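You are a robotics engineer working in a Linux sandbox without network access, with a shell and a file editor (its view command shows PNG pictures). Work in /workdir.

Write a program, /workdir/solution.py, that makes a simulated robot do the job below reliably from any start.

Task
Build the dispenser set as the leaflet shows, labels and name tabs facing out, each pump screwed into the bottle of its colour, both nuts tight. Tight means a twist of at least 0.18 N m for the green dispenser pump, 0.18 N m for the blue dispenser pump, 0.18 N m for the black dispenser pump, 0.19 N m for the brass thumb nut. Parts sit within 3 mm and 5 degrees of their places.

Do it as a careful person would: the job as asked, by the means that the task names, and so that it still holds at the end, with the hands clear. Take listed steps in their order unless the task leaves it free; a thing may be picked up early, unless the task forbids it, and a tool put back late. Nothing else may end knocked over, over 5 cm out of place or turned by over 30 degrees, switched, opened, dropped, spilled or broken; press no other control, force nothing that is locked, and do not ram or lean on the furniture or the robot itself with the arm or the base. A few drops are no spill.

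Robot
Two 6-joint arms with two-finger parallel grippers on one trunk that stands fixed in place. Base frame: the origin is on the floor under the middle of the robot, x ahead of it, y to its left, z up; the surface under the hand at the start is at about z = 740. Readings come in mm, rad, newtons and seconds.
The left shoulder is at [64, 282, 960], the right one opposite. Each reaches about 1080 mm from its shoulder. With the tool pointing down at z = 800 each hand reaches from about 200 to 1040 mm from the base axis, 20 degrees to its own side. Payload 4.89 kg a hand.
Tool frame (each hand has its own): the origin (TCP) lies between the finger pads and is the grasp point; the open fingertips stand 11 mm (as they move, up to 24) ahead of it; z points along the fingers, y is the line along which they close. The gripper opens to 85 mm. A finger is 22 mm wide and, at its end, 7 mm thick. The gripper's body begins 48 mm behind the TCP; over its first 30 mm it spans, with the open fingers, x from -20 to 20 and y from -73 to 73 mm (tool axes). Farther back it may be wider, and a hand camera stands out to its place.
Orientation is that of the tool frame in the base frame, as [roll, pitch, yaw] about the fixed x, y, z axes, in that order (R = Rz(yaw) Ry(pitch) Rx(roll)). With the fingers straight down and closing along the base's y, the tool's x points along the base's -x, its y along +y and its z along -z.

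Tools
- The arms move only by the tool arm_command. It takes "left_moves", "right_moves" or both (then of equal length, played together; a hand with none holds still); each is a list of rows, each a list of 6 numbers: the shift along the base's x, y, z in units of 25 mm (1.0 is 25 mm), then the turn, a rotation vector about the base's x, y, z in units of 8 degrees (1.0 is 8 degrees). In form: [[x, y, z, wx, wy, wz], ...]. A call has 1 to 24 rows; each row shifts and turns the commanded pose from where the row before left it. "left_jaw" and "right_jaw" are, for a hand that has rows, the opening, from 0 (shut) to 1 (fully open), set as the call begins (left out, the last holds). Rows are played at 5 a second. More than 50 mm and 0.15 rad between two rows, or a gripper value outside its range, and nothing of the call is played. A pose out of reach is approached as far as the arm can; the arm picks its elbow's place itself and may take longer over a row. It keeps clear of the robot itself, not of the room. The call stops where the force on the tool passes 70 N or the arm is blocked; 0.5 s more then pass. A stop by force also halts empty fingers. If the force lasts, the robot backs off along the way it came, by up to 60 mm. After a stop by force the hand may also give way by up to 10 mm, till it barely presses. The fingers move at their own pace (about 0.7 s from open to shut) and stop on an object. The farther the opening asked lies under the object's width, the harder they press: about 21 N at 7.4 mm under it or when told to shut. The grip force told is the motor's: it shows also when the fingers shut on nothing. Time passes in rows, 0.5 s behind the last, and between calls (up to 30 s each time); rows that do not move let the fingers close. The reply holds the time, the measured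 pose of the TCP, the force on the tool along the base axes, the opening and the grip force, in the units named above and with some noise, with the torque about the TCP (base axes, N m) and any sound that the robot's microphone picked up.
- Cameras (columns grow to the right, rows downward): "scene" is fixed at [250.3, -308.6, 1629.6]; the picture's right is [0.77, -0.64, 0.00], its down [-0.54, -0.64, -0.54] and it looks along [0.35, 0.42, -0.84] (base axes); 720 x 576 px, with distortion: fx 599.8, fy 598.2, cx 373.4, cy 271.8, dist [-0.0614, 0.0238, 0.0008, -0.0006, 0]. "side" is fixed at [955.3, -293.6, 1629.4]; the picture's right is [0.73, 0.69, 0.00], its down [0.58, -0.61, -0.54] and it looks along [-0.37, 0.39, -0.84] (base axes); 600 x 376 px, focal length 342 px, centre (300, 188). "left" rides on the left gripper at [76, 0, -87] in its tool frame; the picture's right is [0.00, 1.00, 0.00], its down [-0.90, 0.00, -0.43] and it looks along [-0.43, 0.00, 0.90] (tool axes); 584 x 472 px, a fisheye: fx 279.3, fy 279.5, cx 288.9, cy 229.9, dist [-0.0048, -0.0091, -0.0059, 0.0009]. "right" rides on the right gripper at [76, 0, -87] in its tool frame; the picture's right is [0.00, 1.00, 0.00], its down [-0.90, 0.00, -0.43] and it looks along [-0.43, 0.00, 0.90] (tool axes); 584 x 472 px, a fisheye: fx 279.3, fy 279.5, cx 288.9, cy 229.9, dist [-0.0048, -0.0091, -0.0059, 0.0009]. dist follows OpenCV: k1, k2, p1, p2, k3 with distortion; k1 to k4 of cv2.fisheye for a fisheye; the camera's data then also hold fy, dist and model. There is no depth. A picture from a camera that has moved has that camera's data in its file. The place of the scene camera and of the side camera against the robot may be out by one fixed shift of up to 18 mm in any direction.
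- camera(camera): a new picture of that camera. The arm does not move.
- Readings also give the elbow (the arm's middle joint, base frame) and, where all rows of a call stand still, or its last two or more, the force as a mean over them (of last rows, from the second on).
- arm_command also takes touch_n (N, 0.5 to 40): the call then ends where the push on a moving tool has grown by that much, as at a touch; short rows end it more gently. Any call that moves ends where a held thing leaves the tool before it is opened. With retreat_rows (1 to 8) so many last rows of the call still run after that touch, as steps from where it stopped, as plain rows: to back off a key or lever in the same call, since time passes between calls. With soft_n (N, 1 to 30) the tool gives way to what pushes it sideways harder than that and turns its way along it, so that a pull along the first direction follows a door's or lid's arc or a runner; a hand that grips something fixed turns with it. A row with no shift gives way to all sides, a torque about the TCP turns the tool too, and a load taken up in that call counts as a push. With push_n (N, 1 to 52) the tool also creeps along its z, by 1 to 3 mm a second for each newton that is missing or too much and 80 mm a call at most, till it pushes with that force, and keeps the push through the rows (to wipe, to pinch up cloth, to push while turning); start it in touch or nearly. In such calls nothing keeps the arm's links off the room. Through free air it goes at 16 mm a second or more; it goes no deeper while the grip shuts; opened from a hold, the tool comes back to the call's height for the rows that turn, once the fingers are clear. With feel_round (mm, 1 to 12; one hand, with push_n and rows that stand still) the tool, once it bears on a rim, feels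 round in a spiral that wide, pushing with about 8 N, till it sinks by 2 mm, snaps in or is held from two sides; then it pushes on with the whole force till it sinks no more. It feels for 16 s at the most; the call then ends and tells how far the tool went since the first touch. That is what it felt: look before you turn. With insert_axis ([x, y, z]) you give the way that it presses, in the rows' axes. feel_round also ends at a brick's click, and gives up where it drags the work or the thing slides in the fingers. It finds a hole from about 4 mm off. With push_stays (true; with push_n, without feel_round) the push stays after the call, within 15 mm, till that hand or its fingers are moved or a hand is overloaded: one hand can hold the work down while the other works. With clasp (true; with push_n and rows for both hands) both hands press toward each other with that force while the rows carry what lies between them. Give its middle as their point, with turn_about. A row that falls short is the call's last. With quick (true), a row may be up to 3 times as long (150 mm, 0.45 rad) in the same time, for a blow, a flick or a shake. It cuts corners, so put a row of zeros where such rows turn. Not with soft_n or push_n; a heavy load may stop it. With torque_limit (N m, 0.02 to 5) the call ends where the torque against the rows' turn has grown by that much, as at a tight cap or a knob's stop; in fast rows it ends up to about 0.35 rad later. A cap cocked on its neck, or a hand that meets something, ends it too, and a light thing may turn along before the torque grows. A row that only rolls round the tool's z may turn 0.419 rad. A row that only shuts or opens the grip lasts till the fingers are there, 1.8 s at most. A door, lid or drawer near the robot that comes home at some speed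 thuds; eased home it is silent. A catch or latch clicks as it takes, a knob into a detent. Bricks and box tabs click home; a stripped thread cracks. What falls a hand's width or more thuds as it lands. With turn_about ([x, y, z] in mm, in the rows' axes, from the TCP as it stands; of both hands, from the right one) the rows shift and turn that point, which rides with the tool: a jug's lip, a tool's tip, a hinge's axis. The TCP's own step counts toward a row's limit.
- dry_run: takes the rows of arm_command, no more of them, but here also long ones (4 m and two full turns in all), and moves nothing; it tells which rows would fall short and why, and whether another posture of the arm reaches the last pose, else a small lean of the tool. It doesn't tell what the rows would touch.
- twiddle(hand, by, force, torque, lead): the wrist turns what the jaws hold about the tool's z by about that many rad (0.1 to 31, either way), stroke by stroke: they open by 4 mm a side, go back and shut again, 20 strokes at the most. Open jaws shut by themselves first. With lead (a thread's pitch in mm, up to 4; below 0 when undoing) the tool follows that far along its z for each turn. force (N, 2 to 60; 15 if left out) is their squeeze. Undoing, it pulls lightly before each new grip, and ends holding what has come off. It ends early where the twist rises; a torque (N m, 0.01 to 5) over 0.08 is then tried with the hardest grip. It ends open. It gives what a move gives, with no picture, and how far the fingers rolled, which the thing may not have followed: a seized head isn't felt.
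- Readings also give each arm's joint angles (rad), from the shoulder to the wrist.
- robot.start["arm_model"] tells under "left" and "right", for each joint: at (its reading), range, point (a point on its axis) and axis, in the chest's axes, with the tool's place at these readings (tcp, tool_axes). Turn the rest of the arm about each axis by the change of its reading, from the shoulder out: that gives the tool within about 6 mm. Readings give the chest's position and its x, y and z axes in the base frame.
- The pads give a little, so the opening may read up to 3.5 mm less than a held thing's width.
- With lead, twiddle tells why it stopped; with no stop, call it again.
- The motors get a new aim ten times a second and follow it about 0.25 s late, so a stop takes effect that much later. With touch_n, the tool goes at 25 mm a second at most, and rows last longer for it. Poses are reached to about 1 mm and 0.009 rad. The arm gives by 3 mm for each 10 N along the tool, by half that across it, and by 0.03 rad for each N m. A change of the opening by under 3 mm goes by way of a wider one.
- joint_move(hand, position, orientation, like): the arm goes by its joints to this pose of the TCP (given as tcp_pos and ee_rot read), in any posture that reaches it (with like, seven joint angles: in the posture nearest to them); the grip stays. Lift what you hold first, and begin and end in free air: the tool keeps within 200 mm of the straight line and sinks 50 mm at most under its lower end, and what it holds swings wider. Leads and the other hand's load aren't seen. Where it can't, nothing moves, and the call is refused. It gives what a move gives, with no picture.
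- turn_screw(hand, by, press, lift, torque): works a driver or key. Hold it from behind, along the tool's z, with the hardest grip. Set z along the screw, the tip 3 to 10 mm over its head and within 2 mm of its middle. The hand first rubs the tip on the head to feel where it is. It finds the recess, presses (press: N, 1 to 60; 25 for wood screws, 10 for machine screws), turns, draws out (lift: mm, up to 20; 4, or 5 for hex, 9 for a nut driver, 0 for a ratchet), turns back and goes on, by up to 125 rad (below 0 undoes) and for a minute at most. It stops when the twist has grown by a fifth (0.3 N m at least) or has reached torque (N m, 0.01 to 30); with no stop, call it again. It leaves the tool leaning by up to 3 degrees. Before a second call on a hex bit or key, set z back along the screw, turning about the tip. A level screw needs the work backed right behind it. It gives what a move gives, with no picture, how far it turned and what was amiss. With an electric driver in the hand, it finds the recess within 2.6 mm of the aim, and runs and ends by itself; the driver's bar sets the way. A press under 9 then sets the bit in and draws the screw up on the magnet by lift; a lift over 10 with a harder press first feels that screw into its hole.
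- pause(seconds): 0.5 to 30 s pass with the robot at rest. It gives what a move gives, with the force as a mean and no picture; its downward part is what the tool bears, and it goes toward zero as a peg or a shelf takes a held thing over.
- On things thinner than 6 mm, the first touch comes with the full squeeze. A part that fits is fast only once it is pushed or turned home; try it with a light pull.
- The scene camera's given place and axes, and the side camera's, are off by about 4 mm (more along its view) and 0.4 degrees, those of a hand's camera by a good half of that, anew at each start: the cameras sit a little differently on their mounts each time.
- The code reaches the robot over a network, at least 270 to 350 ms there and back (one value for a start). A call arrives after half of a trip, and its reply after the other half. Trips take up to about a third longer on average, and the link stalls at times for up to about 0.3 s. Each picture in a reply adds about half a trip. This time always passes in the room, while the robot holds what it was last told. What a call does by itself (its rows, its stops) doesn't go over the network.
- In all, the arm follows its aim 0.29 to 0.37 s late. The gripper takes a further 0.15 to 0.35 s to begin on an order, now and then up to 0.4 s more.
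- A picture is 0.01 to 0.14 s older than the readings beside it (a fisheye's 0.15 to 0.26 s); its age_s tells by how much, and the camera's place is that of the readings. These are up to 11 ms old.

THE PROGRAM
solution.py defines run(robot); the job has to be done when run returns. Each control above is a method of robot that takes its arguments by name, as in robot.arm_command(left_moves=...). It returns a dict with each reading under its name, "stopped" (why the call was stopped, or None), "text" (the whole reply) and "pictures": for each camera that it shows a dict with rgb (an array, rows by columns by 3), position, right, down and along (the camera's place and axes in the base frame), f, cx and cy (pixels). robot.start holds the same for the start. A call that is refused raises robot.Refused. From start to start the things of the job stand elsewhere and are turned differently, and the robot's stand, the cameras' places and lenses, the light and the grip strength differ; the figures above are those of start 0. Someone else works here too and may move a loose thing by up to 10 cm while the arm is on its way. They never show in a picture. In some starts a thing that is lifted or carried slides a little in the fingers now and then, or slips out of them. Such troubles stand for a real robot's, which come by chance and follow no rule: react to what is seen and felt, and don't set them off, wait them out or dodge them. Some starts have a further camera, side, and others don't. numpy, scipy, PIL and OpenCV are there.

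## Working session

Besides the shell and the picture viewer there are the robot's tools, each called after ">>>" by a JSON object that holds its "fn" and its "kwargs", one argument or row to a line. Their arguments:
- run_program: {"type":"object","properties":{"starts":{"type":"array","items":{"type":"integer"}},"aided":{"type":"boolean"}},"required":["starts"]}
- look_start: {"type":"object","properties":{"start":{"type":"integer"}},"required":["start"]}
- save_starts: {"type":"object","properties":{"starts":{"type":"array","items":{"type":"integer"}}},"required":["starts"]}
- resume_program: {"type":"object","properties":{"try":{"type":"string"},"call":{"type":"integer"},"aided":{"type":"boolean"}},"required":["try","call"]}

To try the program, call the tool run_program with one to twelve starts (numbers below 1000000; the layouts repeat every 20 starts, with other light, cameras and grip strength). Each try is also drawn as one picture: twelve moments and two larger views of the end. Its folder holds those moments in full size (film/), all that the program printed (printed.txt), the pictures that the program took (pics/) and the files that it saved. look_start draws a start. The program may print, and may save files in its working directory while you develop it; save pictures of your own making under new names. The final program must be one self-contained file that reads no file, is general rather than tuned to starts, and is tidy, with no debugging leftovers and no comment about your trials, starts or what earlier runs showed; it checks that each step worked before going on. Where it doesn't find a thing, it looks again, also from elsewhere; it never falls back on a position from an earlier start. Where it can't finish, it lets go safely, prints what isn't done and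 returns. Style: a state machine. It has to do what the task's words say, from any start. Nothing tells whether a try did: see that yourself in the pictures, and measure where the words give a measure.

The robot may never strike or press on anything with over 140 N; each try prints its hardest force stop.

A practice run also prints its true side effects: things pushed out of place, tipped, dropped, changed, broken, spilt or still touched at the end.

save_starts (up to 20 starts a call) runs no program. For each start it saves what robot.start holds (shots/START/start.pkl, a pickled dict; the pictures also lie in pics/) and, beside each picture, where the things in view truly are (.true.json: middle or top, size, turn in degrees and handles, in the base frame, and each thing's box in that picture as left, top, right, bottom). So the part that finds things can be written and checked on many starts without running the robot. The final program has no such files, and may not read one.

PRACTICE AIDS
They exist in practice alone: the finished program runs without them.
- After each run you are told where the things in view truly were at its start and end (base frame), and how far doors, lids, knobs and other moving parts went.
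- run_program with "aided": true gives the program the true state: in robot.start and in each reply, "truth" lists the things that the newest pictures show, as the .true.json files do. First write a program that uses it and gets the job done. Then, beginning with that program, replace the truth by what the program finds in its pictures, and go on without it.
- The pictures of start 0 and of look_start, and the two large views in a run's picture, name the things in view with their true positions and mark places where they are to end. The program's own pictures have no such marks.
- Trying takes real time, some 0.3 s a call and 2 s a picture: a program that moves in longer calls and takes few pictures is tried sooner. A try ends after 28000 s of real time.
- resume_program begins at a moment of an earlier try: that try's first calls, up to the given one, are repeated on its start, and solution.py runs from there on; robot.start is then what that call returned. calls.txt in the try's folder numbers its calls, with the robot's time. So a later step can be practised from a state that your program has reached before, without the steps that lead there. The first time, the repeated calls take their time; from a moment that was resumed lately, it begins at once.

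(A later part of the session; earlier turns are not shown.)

>>> {"fn": "run_program", "kwargs": {
  "starts": [222,223,224,225,226,228,230,231,233,234,236,239],
  "aided": true
}}

```text
start 222: the program ran to its end; ended at 927 s after 433 calls; force stops 0; side effects: none; picture: runs/013_start222/film.png
truly, at the start (base frame, mm): body wash bottle middle [618.0, 308.0, 804.0], turned 120.0 degrees; green name tab middle [543.0, 217.0, 759.0], turned -90.0 degrees; conditioner bottle middle [744.0, 342.0, 804.0], turned -115.0 degrees; blue name tab middle [583.0, 217.0, 759.0], turned -90.0 degrees; lotion bottle middle [736.0, 217.0, 804.0], turned -38.0 degrees; black name tab middle [503.0, 217.0, 759.0], turned -90.0 degrees; locking bar middle [627.0, 0.0, 756.0], turned -88.0 degrees; drip trough middle [534.0, -31.0, 748.0], turned -89.0 degrees; green dispenser pump middle [862.0, -287.0, 811.0], turned -88.0 degrees; blue dispenser pump middle [722.0, -292.0, 811.0], turned -88.0 degrees; black dispenser pump middle [792.0, -290.0, 811.0], turned -88.0 degrees; brass thumb nut middle [616.0, -233.0, 747.0], turned 153.0 degrees; brass thumb nut middle [614.0, -407.0, 747.0], turned 84.0 degrees; blue dispenser pump head middle [722.0, -298.0, 896.0], slid to -0.0 (shut 0.0, open 11.0); tab block middle [543.0, 217.0, 747.0], turned -90.0 degrees; black dispenser pump head middle [792.0, -295.0, 896.0], slid to -0.0 (shut 0.0, open 11.0)
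truly, at the end (base frame, mm): body wash bottle middle [786.0, 72.0, 810.0], turned -92.0 degrees; green name tab middle [708.0, 72.0, 776.0], turned -91.0 degrees; conditioner bottle middle [785.0, 1.0, 810.0], turned -90.0 degrees; blue name tab middle [707.0, 0.0, 776.0], turned -90.0 degrees; lotion bottle middle [785.0, -71.0, 810.0], turned -90.0 degrees; black name tab middle [707.0, -71.0, 776.0], turned -89.0 degrees; locking bar middle [784.0, 0.0, 856.0], turned -90.0 degrees; drip trough middle [739.0, 0.0, 774.0], turned -90.0 degrees; green dispenser pump middle [786.0, 72.0, 822.0], turned 86.0 degrees; blue dispenser pump middle [785.0, 1.0, 822.0], turned 86.0 degrees; black dispenser pump middle [785.0, -71.0, 822.0], turned 86.0 degrees; brass thumb nut middle [785.0, 128.0, 871.0], turned -167.0 degrees; brass thumb nut middle [785.0, -128.0, 871.0], turned 105.0 degrees; grid frame middle [565.0, -655.0, 754.0], turned -90.0 degrees; card reader middle [545.0, 510.0, 747.0], turned -94.0 degrees; frame rest middle [565.0, -655.0, 746.0], turned -90.0 degrees
truly, parts that move: blue dispenser pump head slides from 0 (shut) to 11 (open) mm: -0 at the start, -0 to -0 on the way, -0 at the end; black dispenser pump head slides from 0 (shut) to 11 (open) mm: -0 at the start, -0 to -0 on the way, -0 at the end; green dispenser pump head slides from 0 (shut) to 11 (open) mm: -0 at the start, -0 to -0 on the way, -0 at the end
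The dispenser set is built.
calls 433 real 1023 cpu 35

start 223: the program ran to its end; ended at 2278 s after 1241 calls; force stops 0; side effects: none; picture: runs/013_start223/film.png
truly, at the start (base frame, mm): body wash bottle middle [613.0, 441.0, 804.0], turned -28.0 degrees; green name tab middle [575.0, 301.0, 759.0], turned -86.0 degrees; conditioner bottle middle [832.0, 434.0, 804.0], turned -37.0 degrees; blue name tab middle [614.0, 304.0, 759.0], turned -86.0 degrees; lotion bottle middle [737.0, 445.0, 804.0], turned 17.0 degrees; black name tab middle [535.0, 299.0, 759.0], turned -86.0 degrees; locking bar middle [644.0, 87.0, 756.0], turned -90.0 degrees; drip trough middle [563.0, 78.0, 748.0], turned -90.0 degrees; green dispenser pump middle [793.0, -164.0, 811.0], turned -90.0 degrees; blue dispenser pump middle [653.0, -165.0, 811.0], turned -90.0 degrees; black dispenser pump middle [723.0, -165.0, 811.0], turned -90.0 degrees; brass thumb nut middle [525.0, -171.0, 747.0], turned -2.0 degrees; brass thumb nut middle [544.0, -72.0, 747.0], turned 74.0 degrees; blue dispenser pump head middle [653.0, -171.0, 896.0], slid to -0.0 (shut 0.0, open 11.0); black dispenser pump head middle [723.0, -170.0, 896.0], slid to -0.0 (shut 0.0, open 11.0); green dispenser pump head middle [793.0, -169.0, 896.0], slid to -0.0 (shut 0.0, open 11.0)
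truly, at the end (base frame, mm): body wash bottle middle [785.0, 172.0, 810.0], turned -81.0 degrees; green name tab middle [708.0, 173.0, 776.0], turned -90.0 degrees; conditioner bottle middle [785.0, 100.0, 810.0], turned -91.0 degrees; blue name tab middle [706.0, 102.0, 776.0], turned -90.0 degrees; lotion bottle middle [785.0, 28.0, 810.0], turned -90.0 degrees; black name tab middle [707.0, 30.0, 776.0], turned -90.0 degrees; locking bar middle [785.0, 100.0, 856.0], turned -90.0 degrees; drip trough middle [738.0, 102.0, 774.0], turned -90.0 degrees; green dispenser pump middle [785.0, 172.0, 822.0], turned 84.0 degrees; blue dispenser pump middle [785.0, 100.0, 822.0], turned 86.0 degrees; black dispenser pump middle [785.0, 28.0, 822.0], turned 86.0 degrees; brass thumb nut middle [784.0, -27.0, 871.0], turned 5.0 degrees; brass thumb nut middle [786.0, 229.0, 871.0], turned -112.0 degrees; card reader middle [545.0, 610.0, 747.0], turned -94.0 degrees; grid frame middle [565.0, -555.0, 754.0], turned -90.0 degrees; frame rest middle [565.0, -555.0, 746.0], turned -90.0 degrees
truly, parts that move: blue dispenser pump head slides from 0 (shut) to 11 (open) mm: -0 at the start, -0 to -0 on the way, -0 at the end; black dispenser pump head slides from 0 (shut) to 11 (open) mm: -0 at the start, -0 to -0 on the way, -0 at the end; green dispenser pump head slides from 0 (shut) to 11 (open) mm: -0 at the start, -0 to -0 on the way, -0 at the end
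#76 PICK: the black bottle is not where it was
#238 PICK: the left nut is not where it was
#450 PLACE: the green pump does not go in
#509 PLACE: the green pump does not go in
#517 PLACE: the tube of the green pump does not go in
#640 CHECK: the drip trough does not sit in its place
#660 PICK: the fingers met something over the drip trough
#757 PLACE: the drip trough does not go in
#837 PLACE: the drip trough does not go in
#912 PLACE: the drip trough does not go in
#1004 PLACE: the drip trough does not go in
#1087 PLACE: the drip trough does not go in
The dispenser set is built.
calls 1241 real 2211 cpu 43

start 224: the program ran to its end; ended at 1024 s after 507 calls; force stops 0; side effects: none; picture: runs/013_start224/film.png
truly, at the start (base frame, mm): body wash bottle middle [666.0, 340.0, 804.0], turned 13.0 degrees; green name tab middle [547.0, 351.0, 759.0], turned -76.0 degrees; conditioner bottle middle [753.0, 424.0, 804.0], turned -57.0 degrees; blue name tab middle [585.0, 361.0, 759.0], turned -76.0 degrees; lotion bottle middle [420.0, 447.0, 804.0], turned -22.0 degrees; black name tab middle [508.0, 341.0, 759.0], turned -76.0 degrees; locking bar middle [515.0, 91.0, 756.0], turned -82.0 degrees; drip trough middle [413.0, 132.0, 748.0], turned -95.0 degrees; green dispenser pump middle [652.0, -158.0, 811.0], turned -92.0 degrees; blue dispenser pump middle [512.0, -152.0, 811.0], turned -92.0 degrees; black dispenser pump middle [582.0, -155.0, 811.0], turned -92.0 degrees; brass thumb nut middle [424.0, -52.0, 747.0], turned 116.0 degrees; brass thumb nut middle [395.0, -112.0, 747.0], turned 2.0 degrees; green dispenser pump head middle [652.0, -163.0, 896.0], slid to -0.0 (shut 0.0, open 11.0); black dispenser pump head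 middle [582.0, -160.0, 896.0], slid to -0.0 (shut 0.0, open 11.0); blue dispenser pump head middle [512.0, -157.0, 896.0], slid to -0.0 (shut 0.0, open 11.0)
truly, at the end (base frame, mm): body wash bottle middle [686.0, 169.0, 810.0], turned -91.0 degrees; green name tab middle [609.0, 170.0, 776.0], turned -91.0 degrees; conditioner bottle middle [686.0, 96.0, 810.0], turned -91.0 degrees; blue name tab middle [606.0, 98.0, 776.0], turned -91.0 degrees; lotion bottle middle [683.0, 24.0, 810.0], turned -91.0 degrees; black name tab middle [605.0, 26.0, 776.0], turned -91.0 degrees; locking bar middle [684.0, 96.0, 856.0], turned -91.0 degrees; drip trough middle [638.0, 98.0, 774.0], turned -91.0 degrees; green dispenser pump middle [686.0, 169.0, 822.0], turned 85.0 degrees; blue dispenser pump middle [686.0, 96.0, 822.0], turned 85.0 degrees; black dispenser pump middle [683.0, 24.0, 822.0], turned 85.0 degrees; brass thumb nut middle [688.0, 225.0, 871.0], turned 145.0 degrees; brass thumb nut middle [682.0, -31.0, 871.0], turned -2.0 degrees; card reader middle [445.0, 610.0, 747.0], turned -94.0 degrees; grid frame middle [465.0, -555.0, 754.0], turned -90.0 degrees; frame rest middle [465.0, -555.0, 746.0], turned -90.0 degrees
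truly, parts that move: green dispenser pump head slides from 0 (shut) to 11 (open) mm: -0 at the start, -0 to -0 on the way, -0 at the end; black dispenser pump head slides from 0 (shut) to 11 (open) mm: -0 at the start, -0 to -0 on the way, -0 at the end; blue dispenser pump head slides from 0 (shut) to 11 (open) mm: -0 at the start, -0 to -0 on the way, -0 at the end
#286 PICK: the left arm was stopped in row 13 (left hand): the held thing left the tool
The dispenser set is built.
calls 507 real 1043 cpu 36

start 225: the program ran to its end; ended at 928 s after 449 calls; force stops 0; side effects: none; picture: runs/013_start225/film.png
truly, at the start (base frame, mm): body wash bottle middle [708.0, 249.0, 804.0], turned 3.0 degrees; green name tab middle [485.0, 265.0, 759.0], turned -90.0 degrees; conditioner bottle middle [744.0, 339.0, 804.0], turned -155.0 degrees; blue name tab middle [525.0, 265.0, 759.0], turned -90.0 degrees; lotion bottle middle [593.0, 291.0, 804.0], turned -109.0 degrees; black name tab middle [445.0, 265.0, 759.0], turned -90.0 degrees; locking bar middle [535.0, 43.0, 756.0], turned -92.0 degrees; drip trough middle [399.0, 103.0, 748.0], turned 87.0 degrees; green dispenser pump middle [604.0, -305.0, 811.0], turned -97.0 degrees; blue dispenser pump middle [466.0, -287.0, 811.0], turned -97.0 degrees; black dispenser pump middle [535.0, -296.0, 811.0], turned -97.0 degrees; brass thumb nut middle [440.0, -115.0, 747.0], turned 53.0 degrees; brass thumb nut middle [529.0, -136.0, 747.0], turned 116.0 degrees; black dispenser pump head middle [534.0, -301.0, 896.0], slid to -0.0 (shut 0.0, open 11.0); green dispenser pump head middle [604.0, -310.0, 896.0], slid to -0.0 (shut 0.0, open 11.0); blue dispenser pump head middle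 [465.0, -292.0, 896.0], slid to -0.0 (shut 0.0, open 11.0)
truly, at the end (base frame, mm): body wash bottle middle [685.0, 121.0, 810.0], turned -90.0 degrees; green name tab middle [608.0, 122.0, 776.0], turned -90.0 degrees; conditioner bottle middle [686.0, 51.0, 810.0], turned -90.0 degrees; blue name tab middle [607.0, 50.0, 776.0], turned -90.0 degrees; lotion bottle middle [686.0, -22.0, 810.0], turned -90.0 degrees; black name tab middle [607.0, -23.0, 776.0], turned -90.0 degrees; locking bar middle [685.0, 51.0, 856.0], turned -90.0 degrees; drip trough middle [638.0, 50.0, 774.0], turned 90.0 degrees; green dispenser pump middle [685.0, 121.0, 822.0], turned 86.0 degrees; blue dispenser pump middle [686.0, 51.0, 822.0], turned 86.0 degrees; black dispenser pump middle [686.0, -22.0, 822.0], turned 86.0 degrees; brass thumb nut middle [685.0, -78.0, 871.0], turned 64.0 degrees; brass thumb nut middle [685.0, 178.0, 871.0], turned 147.0 degrees; grid frame middle [465.0, -605.0, 754.0], turned -90.0 degrees; card reader middle [445.0, 560.0, 747.0], turned -94.0 degrees; frame rest middle [465.0, -605.0, 746.0], turned -90.0 degrees
truly, parts that move: black dispenser pump head slides from 0 (shut) to 11 (open) mm: -0 at the start, -0 to -0 on the way, -0 at the end; green dispenser pump head slides from 0 (shut) to 11 (open) mm: -0 at the start, -0 to -0 on the way, -0 at the end; blue dispenser pump head slides from 0 (shut) to 11 (open) mm: -0 at the start, -0 to -0 on the way, -0 at the end
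The dispenser set is built.
calls 449 real 948 cpu 32

start 226: the program ran to its end; ended at 949 s after 473 calls; force stops 0; side effects: none; picture: runs/013_start226/film.png
truly, at the start (base frame, mm): body wash bottle middle [485.0, 267.0, 804.0], turned -1.0 degrees; green name tab middle [707.0, 212.0, 759.0], turned -92.0 degrees; conditioner bottle middle [818.0, 329.0, 804.0], turned 86.0 degrees; blue name tab middle [747.0, 210.0, 759.0], turned -92.0 degrees; lotion bottle middle [712.0, 301.0, 804.0], turned -90.0 degrees; black name tab middle [667.0, 213.0, 759.0], turned -92.0 degrees; locking bar middle [641.0, -31.0, 756.0], turned -87.0 degrees; drip trough middle [568.0, 1.0, 748.0], turned -91.0 degrees; green dispenser pump middle [795.0, -275.0, 811.0], turned -90.0 degrees; blue dispenser pump middle [655.0, -275.0, 811.0], turned -90.0 degrees; black dispenser pump middle [725.0, -275.0, 811.0], turned -90.0 degrees; brass thumb nut middle [527.0, -278.0, 747.0], turned 128.0 degrees; brass thumb nut middle [508.0, -219.0, 747.0], turned 134.0 degrees; blue dispenser pump head middle [655.0, -280.0, 896.0], slid to -0.0 (shut 0.0, open 11.0); black dispenser pump head middle [725.0, -280.0, 896.0], slid to -0.0 (shut 0.0, open 11.0); green dispenser pump head middle [795.0, -280.0, 896.0], slid to -0.0 (shut 0.0, open 11.0)
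truly, at the end (base frame, mm): body wash bottle middle [785.0, 71.0, 810.0], turned -90.0 degrees; green name tab middle [707.0, 71.0, 776.0], turned -90.0 degrees; conditioner bottle middle [786.0, 0.0, 810.0], turned -90.0 degrees; blue name tab middle [707.0, -1.0, 776.0], turned -90.0 degrees; lotion bottle middle [784.0, -72.0, 810.0], turned -90.0 degrees; black name tab middle [707.0, -72.0, 776.0], turned -90.0 degrees; locking bar middle [784.0, 0.0, 856.0], turned -90.0 degrees; drip trough middle [738.0, -1.0, 774.0], turned -90.0 degrees; green dispenser pump middle [785.0, 71.0, 822.0], turned 86.0 degrees; blue dispenser pump middle [786.0, 0.0, 822.0], turned 86.0 degrees; black dispenser pump middle [784.0, -72.0, 822.0], turned 86.0 degrees; brass thumb nut middle [785.0, -128.0, 871.0], turned 137.0 degrees; brass thumb nut middle [785.0, 128.0, 871.0], turned -176.0 degrees; grid frame middle [565.0, -655.0, 754.0], turned -90.0 degrees; card reader middle [545.0, 510.0, 747.0], turned -94.0 degrees; frame rest middle [565.0, -655.0, 746.0], turned -90.0 degrees
truly, parts that move: blue dispenser pump head slides from 0 (shut) to 11 (open) mm: -0 at the start, -0 to -0 on the way, -0 at the end; black dispenser pump head slides from 0 (shut) to 11 (open) mm: -0 at the start, -0 to -0 on the way, -0 at the end; green dispenser pump head slides from 0 (shut) to 11 (open) mm: -0 at the start, -0 to -0 on the way, -0 at the end
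The dispenser set is built.
calls 473 real 991 cpu 34

start 228: the program ran to its end; ended at 1050 s after 499 calls; force stops 0; side effects: none; picture: runs/013_start228/film.png
truly, at the start (base frame, mm): body wash bottle middle [810.0, 113.0, 804.0], turned -93.0 degrees; green name tab middle [698.0, 193.0, 759.0], turned -96.0 degrees; conditioner bottle middle [791.0, 285.0, 804.0], turned -71.0 degrees; blue name tab middle [738.0, 189.0, 759.0], turned -96.0 degrees; lotion bottle middle [697.0, 99.0, 804.0], turned -11.0 degrees; black name tab middle [658.0, 197.0, 759.0], turned -96.0 degrees; locking bar middle [636.0, -87.0, 756.0], turned -86.0 degrees; drip trough middle [550.0, -31.0, 748.0], turned -94.0 degrees; green dispenser pump middle [782.0, -360.0, 811.0], turned -91.0 degrees; blue dispenser pump middle [643.0, -358.0, 811.0], turned -91.0 degrees; black dispenser pump middle [712.0, -359.0, 811.0], turned -91.0 degrees; brass thumb nut middle [482.0, -86.0, 747.0], turned 55.0 degrees; brass thumb nut middle [686.0, -470.0, 747.0], turned -159.0 degrees; blue dispenser pump head middle [643.0, -363.0, 896.0], slid to -0.0 (shut 0.0, open 11.0); black dispenser pump head middle [713.0, -364.0, 896.0], slid to -0.0 (shut 0.0, open 11.0); tab block middle [698.0, 193.0, 747.0], turned -96.0 degrees
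truly, at the end (base frame, mm): body wash bottle middle [786.0, -28.0, 810.0], turned -90.0 degrees; green name tab middle [707.0, -27.0, 776.0], turned -90.0 degrees; conditioner bottle middle [785.0, -100.0, 810.0], turned -87.0 degrees; blue name tab middle [707.0, -99.0, 776.0], turned -90.0 degrees; lotion bottle middle [786.0, -172.0, 810.0], turned -90.0 degrees; black name tab middle [708.0, -171.0, 776.0], turned -90.0 degrees; locking bar middle [785.0, -100.0, 856.0], turned -90.0 degrees; drip trough middle [738.0, -100.0, 774.0], turned -90.0 degrees; green dispenser pump middle [786.0, -28.0, 822.0], turned 86.0 degrees; blue dispenser pump middle [785.0, -100.0, 822.0], turned 86.0 degrees; black dispenser pump middle [786.0, -172.0, 822.0], turned 86.0 degrees; brass thumb nut middle [785.0, 28.0, 871.0], turned 80.0 degrees; brass thumb nut middle [785.0, -228.0, 871.0], turned -140.0 degrees; lock cover middle [560.0, 710.0, 754.0], turned -89.0 degrees; switch module middle [590.0, -580.0, 757.0], turned -87.0 degrees; grid frame middle [565.0, -755.0, 754.0], turned -90.0 degrees
truly, parts that move: blue dispenser pump head slides from 0 (shut) to 11 (open) mm: -0 at the start, -0 to -0 on the way, -0 at the end; black dispenser pump head slides from 0 (shut) to 11 (open) mm: -0 at the start, -0 to -0 on the way, -0 at the end; green dispenser pump head slides from 0 (shut) to 11 (open) mm: -0 at the start, -0 to -0 on the way, -0 at the end
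#226 PICK: the left nut is not where it was
The dispenser set is built.
calls 499 real 1059 cpu 36

start 230: the program ran to its end; ended at 1725 s after 890 calls; force stops 0; side effects: none; picture: runs/013_start230/film.png
truly, at the start (base frame, mm): body wash bottle middle [733.0, 432.0, 804.0], turned -29.0 degrees; green name tab middle [523.0, 296.0, 759.0], turned -88.0 degrees; conditioner bottle middle [834.0, 372.0, 804.0], turned 115.0 degrees; blue name tab middle [563.0, 298.0, 759.0], turned -88.0 degrees; lotion bottle middle [718.0, 244.0, 804.0], turned 75.0 degrees; black name tab middle [483.0, 295.0, 759.0], turned -88.0 degrees; locking bar middle [581.0, -54.0, 756.0], turned -90.0 degrees; drip trough middle [470.0, -3.0, 748.0], turned 87.0 degrees; green dispenser pump middle [813.0, -236.0, 811.0], turned -91.0 degrees; blue dispenser pump middle [673.0, -233.0, 811.0], turned -91.0 degrees; black dispenser pump middle [743.0, -235.0, 811.0], turned -91.0 degrees; brass thumb nut middle [500.0, -277.0, 747.0], turned -11.0 degrees; brass thumb nut middle [449.0, -233.0, 747.0], turned -159.0 degrees; blue dispenser pump head middle [673.0, -238.0, 896.0], slid to -0.0 (shut 0.0, open 11.0); black dispenser pump head middle [743.0, -240.0, 896.0], slid to -0.0 (shut 0.0, open 11.0); green dispenser pump head middle [813.0, -241.0, 896.0], slid to -0.0 (shut 0.0, open 11.0)
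truly, at the end (base frame, mm): body wash bottle middle [734.0, 122.0, 810.0], turned -88.0 degrees; green name tab middle [656.0, 123.0, 776.0], turned -90.0 degrees; conditioner bottle middle [734.0, 50.0, 810.0], turned -90.0 degrees; blue name tab middle [657.0, 50.0, 776.0], turned -90.0 degrees; lotion bottle middle [735.0, -22.0, 810.0], turned -92.0 degrees; black name tab middle [657.0, -22.0, 776.0], turned -90.0 degrees; locking bar middle [735.0, 49.0, 856.0], turned -90.0 degrees; drip trough middle [688.0, 50.0, 774.0], turned 90.0 degrees; green dispenser pump middle [734.0, 122.0, 822.0], turned 86.0 degrees; blue dispenser pump middle [734.0, 50.0, 822.0], turned 87.0 degrees; black dispenser pump middle [735.0, -22.0, 822.0], turned 86.0 degrees; brass thumb nut middle [735.0, -78.0, 865.0], turned 110.0 degrees; brass thumb nut middle [735.0, 178.0, 871.0], turned -122.0 degrees; grid frame middle [515.0, -605.0, 754.0], turned -90.0 degrees; card reader middle [495.0, 560.0, 747.0], turned -94.0 degrees; frame rest middle [515.0, -605.0, 746.0], turned -90.0 degrees
truly, parts that move: blue dispenser pump head slides from 0 (shut) to 11 (open) mm: -0 at the start, -0 to -0 on the way, -0 at the end; black dispenser pump head slides from 0 (shut) to 11 (open) mm: -0 at the start, -0 to -0 on the way, -0 at the end; green dispenser pump head slides from 0 (shut) to 11 (open) mm: -0 at the start, -0 to -0 on the way, -0 at the end
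#240 PLACE: the left arm was stopped in row 18 (left hand): the held thing left the tool
#372 PLACE: the blue pump does not go in
#478 PLACE: the green pump does not go in
#485 PLACE: the tube of the green pump does not go in
#541 PLACE: the left arm was stopped in row 8 (left hand): the held thing left the tool
#618 CHECK: the drip trough does not sit in its place
#636 PICK: the drip trough is not where it was
#652 PICK: the drip trough is not where it was
#668 PICK: the drip trough is not where it was
#754 PLACE: the drip trough does not go in
The dispenser set is built.
calls 890 real 1798 cpu 41

start 231: the program ran to its end; ended at 1162 s after 558 calls; force stops 0; side effects: none; picture: runs/013_start231/film.png
truly, at the start (base frame, mm): body wash bottle middle [537.0, 282.0, 804.0], turned -114.0 degrees; green name tab middle [393.0, 186.0, 759.0], turned -81.0 degrees; conditioner bottle middle [740.0, 316.0, 804.0], turned -67.0 degrees; blue name tab middle [432.0, 192.0, 759.0], turned -81.0 degrees; lotion bottle middle [571.0, 201.0, 804.0], turned 176.0 degrees; black name tab middle [353.0, 180.0, 759.0], turned -81.0 degrees; locking bar middle [485.0, -41.0, 756.0], turned -90.0 degrees; drip trough middle [409.0, -9.0, 748.0], turned -94.0 degrees; green dispenser pump middle [661.0, -296.0, 811.0], turned -93.0 degrees; blue dispenser pump middle [521.0, -289.0, 811.0], turned -93.0 degrees; black dispenser pump middle [591.0, -293.0, 811.0], turned -93.0 degrees; brass thumb nut middle [423.0, -217.0, 747.0], turned 37.0 degrees; brass thumb nut middle [366.0, -186.0, 747.0], turned -159.0 degrees; black dispenser pump head middle [591.0, -298.0, 896.0], slid to -0.0 (shut 0.0, open 11.0); green dispenser pump head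 middle [661.0, -301.0, 896.0], slid to -0.0 (shut 0.0, open 11.0); blue dispenser pump head middle [521.0, -295.0, 896.0], slid to -0.0 (shut 0.0, open 11.0)
truly, at the end (base frame, mm): body wash bottle middle [635.0, 73.0, 810.0], turned -90.0 degrees; green name tab middle [557.0, 72.0, 776.0], turned -90.0 degrees; conditioner bottle middle [635.0, 1.0, 810.0], turned -92.0 degrees; blue name tab middle [557.0, 1.0, 776.0], turned -89.0 degrees; lotion bottle middle [634.0, -71.0, 810.0], turned -91.0 degrees; black name tab middle [557.0, -72.0, 776.0], turned -90.0 degrees; locking bar middle [635.0, 0.0, 856.0], turned -90.0 degrees; drip trough middle [587.0, 0.0, 774.0], turned -90.0 degrees; green dispenser pump middle [635.0, 73.0, 822.0], turned 86.0 degrees; blue dispenser pump middle [635.0, 1.0, 822.0], turned 86.0 degrees; black dispenser pump middle [634.0, -71.0, 822.0], turned 86.0 degrees; brass thumb nut middle [635.0, 128.0, 871.0], turned 52.0 degrees; brass thumb nut middle [634.0, -128.0, 871.0], turned -144.0 degrees; grid frame middle [415.0, -655.0, 754.0], turned -90.0 degrees; clutch motor middle [460.0, 585.0, 750.0], turned -84.0 degrees; frame rest middle [415.0, -655.0, 746.0], turned -90.0 degrees
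truly, parts that move: black dispenser pump head slides from 0 (shut) to 11 (open) mm: -0 at the start, -0 to -0 on the way, -0 at the end; green dispenser pump head slides from 0 (shut) to 11 (open) mm: -0 at the start, -0 to -0 on the way, -0 at the end; blue dispenser pump head slides from 0 (shut) to 11 (open) mm: -0 at the start, -0 to -0 on the way, -0 at the end
#365 CHECK: the drip trough does not sit in its place
#382 PICK: the drip trough is not where it was
#400 PICK: the fingers met something over the drip trough
#418 PICK: the fingers met something over the drip trough
#436 PICK: the fingers met something over the drip trough
The dispenser set is built.
calls 558 real 1119 cpu 39

start 233: the program ran to its end; ended at 910 s after 430 calls; force stops 0; side effects: none; picture: runs/013_start233/film.png
truly, at the start (base frame, mm): body wash bottle middle [546.0, 411.0, 804.0], turned 17.0 degrees; green name tab middle [527.0, 273.0, 759.0], turned -82.0 degrees; conditioner bottle middle [692.0, 385.0, 804.0], turned 71.0 degrees; blue name tab middle [566.0, 279.0, 759.0], turned -82.0 degrees; lotion bottle middle [645.0, 261.0, 804.0], turned -133.0 degrees; black name tab middle [487.0, 267.0, 759.0], turned -82.0 degrees; locking bar middle [525.0, 49.0, 756.0], turned -97.0 degrees; drip trough middle [425.0, 61.0, 748.0], turned -100.0 degrees; green dispenser pump middle [684.0, -249.0, 811.0], turned -95.0 degrees; blue dispenser pump middle [545.0, -237.0, 811.0], turned -95.0 degrees; black dispenser pump middle [615.0, -243.0, 811.0], turned -95.0 degrees; brass thumb nut middle [439.0, -197.0, 747.0], turned -126.0 degrees; brass thumb nut middle [638.0, -153.0, 747.0], turned -113.0 degrees; black dispenser pump head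 middle [614.0, -248.0, 896.0], slid to -0.0 (shut 0.0, open 11.0); blue dispenser pump head middle [545.0, -242.0, 896.0], slid to -0.0 (shut 0.0, open 11.0); green dispenser pump head middle [684.0, -255.0, 896.0], slid to -0.0 (shut 0.0, open 11.0)
truly, at the end (base frame, mm): body wash bottle middle [685.0, 121.0, 810.0], turned -87.0 degrees; green name tab middle [607.0, 122.0, 776.0], turned -90.0 degrees; conditioner bottle middle [686.0, 49.0, 810.0], turned -92.0 degrees; blue name tab middle [607.0, 50.0, 776.0], turned -90.0 degrees; lotion bottle middle [685.0, -21.0, 810.0], turned -91.0 degrees; black name tab middle [607.0, -23.0, 776.0], turned -90.0 degrees; locking bar middle [685.0, 51.0, 856.0], turned -90.0 degrees; drip trough middle [638.0, 50.0, 774.0], turned -90.0 degrees; green dispenser pump middle [685.0, 121.0, 822.0], turned 86.0 degrees; blue dispenser pump middle [686.0, 49.0, 822.0], turned 86.0 degrees; black dispenser pump middle [685.0, -21.0, 822.0], turned 86.0 degrees; brass thumb nut middle [685.0, -78.0, 871.0], turned -96.0 degrees; brass thumb nut middle [685.0, 178.0, 871.0], turned -78.0 degrees; grid frame middle [465.0, -605.0, 754.0], turned -90.0 degrees; card reader middle [445.0, 560.0, 747.0], turned -94.0 degrees; frame rest middle [465.0, -605.0, 746.0], turned -90.0 degrees
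truly, parts that move: black dispenser pump head slides from 0 (shut) to 11 (open) mm: -0 at the start, -0 to -0 on the way, -0 at the end; blue dispenser pump head slides from 0 (shut) to 11 (open) mm: -0 at the start, -0 to -0 on the way, -0 at the end; green dispenser pump head slides from 0 (shut) to 11 (open) mm: -0 at the start, -0 to -0 on the way, -0 at the end
The dispenser set is built.
calls 430 real 940 cpu 33

start 234: the program ran to its end; ended at 1008 s after 498 calls; force stops 0; side effects: none; picture: runs/013_start234/film.png
truly, at the start (base frame, mm): body wash bottle middle [723.0, 188.0, 804.0], turned -1.0 degrees; green name tab middle [464.0, 79.0, 759.0], turned -94.0 degrees; conditioner bottle middle [606.0, 220.0, 804.0], turned 111.0 degrees; blue name tab middle [504.0, 77.0, 759.0], turned -94.0 degrees; lotion bottle middle [681.0, 96.0, 804.0], turned -2.0 degrees; black name tab middle [424.0, 82.0, 759.0], turned -94.0 degrees; locking bar middle [473.0, -152.0, 756.0], turned -92.0 degrees; drip trough middle [371.0, -102.0, 748.0], turned -99.0 degrees; green dispenser pump middle [661.0, -380.0, 811.0], turned -90.0 degrees; blue dispenser pump middle [521.0, -379.0, 811.0], turned -90.0 degrees; black dispenser pump middle [591.0, -380.0, 811.0], turned -90.0 degrees; brass thumb nut middle [348.0, -433.0, 747.0], turned 93.0 degrees; brass thumb nut middle [526.0, -507.0, 747.0], turned -162.0 degrees; blue dispenser pump head middle [521.0, -385.0, 896.0], slid to -0.0 (shut 0.0, open 11.0); black dispenser pump head middle [591.0, -385.0, 896.0], slid to -0.0 (shut 0.0, open 11.0); green dispenser pump head middle [661.0, -385.0, 896.0], slid to -0.0 (shut 0.0, open 11.0)
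truly, at the end (base frame, mm): body wash bottle middle [634.0, -28.0, 810.0], turned -90.0 degrees; green name tab middle [557.0, -28.0, 776.0], turned -90.0 degrees; conditioner bottle middle [634.0, -101.0, 810.0], turned -89.0 degrees; blue name tab middle [557.0, -101.0, 776.0], turned -90.0 degrees; lotion bottle middle [634.0, -173.0, 810.0], turned -90.0 degrees; black name tab middle [557.0, -173.0, 776.0], turned -90.0 degrees; locking bar middle [635.0, -100.0, 856.0], turned -90.0 degrees; drip trough middle [588.0, -99.0, 774.0], turned -90.0 degrees; green dispenser pump middle [634.0, -28.0, 822.0], turned 86.0 degrees; blue dispenser pump middle [634.0, -101.0, 822.0], turned 86.0 degrees; black dispenser pump middle [634.0, -173.0, 822.0], turned 86.0 degrees; brass thumb nut middle [635.0, 28.0, 871.0], turned 137.0 degrees; brass thumb nut middle [635.0, -228.0, 871.0], turned -122.0 degrees; switch module middle [440.0, -580.0, 757.0], turned -87.0 degrees; lock cover middle [410.0, 710.0, 754.0], turned -89.0 degrees; thumb turn middle [505.0, 590.0, 754.0], turned -82.0 degrees
truly, parts that move: blue dispenser pump head slides from 0 (shut) to 11 (open) mm: -0 at the start, -0 to -0 on the way, -0 at the end; black dispenser pump head slides from 0 (shut) to 11 (open) mm: -0 at the start, -0 to -0 on the way, -0 at the end; green dispenser pump head slides from 0 (shut) to 11 (open) mm: -0 at the start, -0 to -0 on the way, -0 at the end
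#230 PLACE: the left arm was stopped in row 8 (left hand): the held thing left the tool
The dispenser set is built.
calls 498 real 995 cpu 38

start 236: the program ran to its end; ended at 870 s after 433 calls; force stops 0; side effects: none; picture: runs/013_start236/film.png
truly, at the start (base frame, mm): body wash bottle middle [626.0, 367.0, 804.0], turned -11.0 degrees; green name tab middle [548.0, 240.0, 759.0], turned -96.0 degrees; conditioner bottle middle [738.0, 333.0, 804.0], turned -74.0 degrees; blue name tab middle [587.0, 236.0, 759.0], turned -96.0 degrees; lotion bottle middle [699.0, 204.0, 804.0], turned -99.0 degrees; black name tab middle [508.0, 244.0, 759.0], turned -96.0 degrees; locking bar middle [572.0, 7.0, 756.0], turned -87.0 degrees; drip trough middle [494.0, 26.0, 748.0], turned -88.0 degrees; green dispenser pump middle [750.0, -268.0, 811.0], turned -88.0 degrees; blue dispenser pump middle [610.0, -272.0, 811.0], turned -88.0 degrees; black dispenser pump middle [680.0, -270.0, 811.0], turned -88.0 degrees; brass thumb nut middle [464.0, -152.0, 747.0], turned 74.0 degrees; brass thumb nut middle [565.0, -362.0, 747.0], turned -170.0 degrees; blue dispenser pump head middle [610.0, -278.0, 896.0], slid to -0.0 (shut 0.0, open 11.0); black dispenser pump head middle [680.0, -275.0, 896.0], slid to -0.0 (shut 0.0, open 11.0); green dispenser pump head middle [750.0, -273.0, 896.0], slid to -0.0 (shut 0.0, open 11.0)
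truly, at the end (base frame, mm): body wash bottle middle [735.0, 71.0, 810.0], turned -89.0 degrees; green name tab middle [657.0, 72.0, 776.0], turned -90.0 degrees; conditioner bottle middle [735.0, -1.0, 810.0], turned -92.0 degrees; blue name tab middle [657.0, 0.0, 776.0], turned -90.0 degrees; lotion bottle middle [735.0, -73.0, 810.0], turned -92.0 degrees; black name tab middle [656.0, -72.0, 776.0], turned -90.0 degrees; locking bar middle [735.0, 0.0, 856.0], turned -90.0 degrees; drip trough middle [688.0, 0.0, 774.0], turned -90.0 degrees; green dispenser pump middle [735.0, 71.0, 822.0], turned 86.0 degrees; blue dispenser pump middle [735.0, -1.0, 822.0], turned 86.0 degrees; black dispenser pump middle [735.0, -73.0, 822.0], turned 86.0 degrees; brass thumb nut middle [735.0, 128.0, 871.0], turned 103.0 degrees; brass thumb nut middle [735.0, -128.0, 871.0], turned -170.0 degrees; grid frame middle [515.0, -655.0, 754.0], turned -90.0 degrees; card reader middle [495.0, 510.0, 747.0], turned -94.0 degrees; frame rest middle [515.0, -655.0, 746.0], turned -90.0 degrees
truly, parts that move: blue dispenser pump head slides from 0 (shut) to 11 (open) mm: -0 at the start, -0 to -0 on the way, -0 at the end; black dispenser pump head slides from 0 (shut) to 11 (open) mm: -0 at the start, -0 to -0 on the way, -0 at the end; green dispenser pump head slides from 0 (shut) to 11 (open) mm: -0 at the start, -0 to -0 on the way, -0 at the end
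The dispenser set is built.
calls 433 real 908 cpu 32

start 239: the program ran to its end; ended at 791 s after 359 calls; force stops 0; side effects: none; picture: runs/013_start239/film.png
truly, at the start (base frame, mm): body wash bottle middle [774.0, 163.0, 804.0], turned 118.0 degrees; green name tab middle [532.0, 173.0, 759.0], turned -80.0 degrees; conditioner bottle middle [674.0, 261.0, 804.0], turned 33.0 degrees; blue name tab middle [571.0, 180.0, 759.0], turned -80.0 degrees; lotion bottle middle [816.0, 235.0, 804.0], turned 96.0 degrees; black name tab middle [492.0, 166.0, 759.0], turned -80.0 degrees; locking bar middle [564.0, -59.0, 756.0], turned -101.0 degrees; drip trough middle [477.0, -46.0, 748.0], turned 89.0 degrees; green dispenser pump middle [779.0, -330.0, 811.0], turned -88.0 degrees; blue dispenser pump middle [639.0, -335.0, 811.0], turned -88.0 degrees; black dispenser pump middle [709.0, -332.0, 811.0], turned -88.0 degrees; brass thumb nut middle [482.0, -330.0, 747.0], turned 48.0 degrees; brass thumb nut middle [518.0, -246.0, 747.0], turned 9.0 degrees; blue dispenser pump head middle [640.0, -340.0, 896.0], slid to -0.0 (shut 0.0, open 11.0); black dispenser pump head middle [710.0, -337.0, 896.0], slid to -0.0 (shut 0.0, open 11.0); tab block middle [532.0, 173.0, 747.0], turned -80.0 degrees
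truly, at the end (base frame, mm): body wash bottle middle [736.0, 22.0, 810.0], turned -90.0 degrees; green name tab middle [532.0, 173.0, 759.0], turned -80.0 degrees; conditioner bottle middle [735.0, -50.0, 810.0], turned -90.0 degrees; blue name tab middle [571.0, 180.0, 759.0], turned -80.0 degrees; lotion bottle middle [736.0, -123.0, 810.0], turned -90.0 degrees; black name tab middle [492.0, 166.0, 759.0], turned -80.0 degrees; locking bar middle [735.0, -49.0, 856.0], turned -90.0 degrees; drip trough middle [477.0, -46.0, 748.0], turned 89.0 degrees; green dispenser pump middle [779.0, -330.0, 811.0], turned -88.0 degrees; blue dispenser pump middle [639.0, -335.0, 811.0], turned -88.0 degrees; black dispenser pump middle [709.0, -332.0, 811.0], turned -88.0 degrees; brass thumb nut middle [503.0, -324.0, 747.0], turned 120.0 degrees; brass thumb nut middle [735.0, 78.0, 871.0], turned 43.0 degrees; grid frame middle [515.0, -705.0, 754.0], turned -90.0 degrees; switch module middle [540.0, -530.0, 757.0], turned -87.0 degrees; frame rest middle [515.0, -705.0, 746.0], turned -90.0 degrees
truly, parts that move: blue dispenser pump head slides from 0 (shut) to 11 (open) mm: -0 at the start, -0 to -0 on the way, -0 at the end; black dispenser pump head slides from 0 (shut) to 11 (open) mm: -0 at the start, -0 to -0 on the way, -0 at the end; green dispenser pump head slides from 0 (shut) to 11 (open) mm: -0 at the start, -0 to -0 on the way, -0 at the end
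#250 PLACE: the right arm was stopped in row 13 (right hand): the held thing left the tool
#273 PICK: no hand can take the right nut
#285 PICK: no hand can take the right nut
#297 PICK: no hand can take the right nut
#309 PICK: no hand can take the right nut
#321 PICK: no hand can take the right nut
#333 PICK: no hand can take the right nut
#345 PICK: no hand can take the right nut
#357 PICK: no hand can take the right nut
Not done: right nut, black pump, blue pump, green pump, drip trough, black name tab, blue name tab, green name tab.
calls 359 real 769 cpu 65
```

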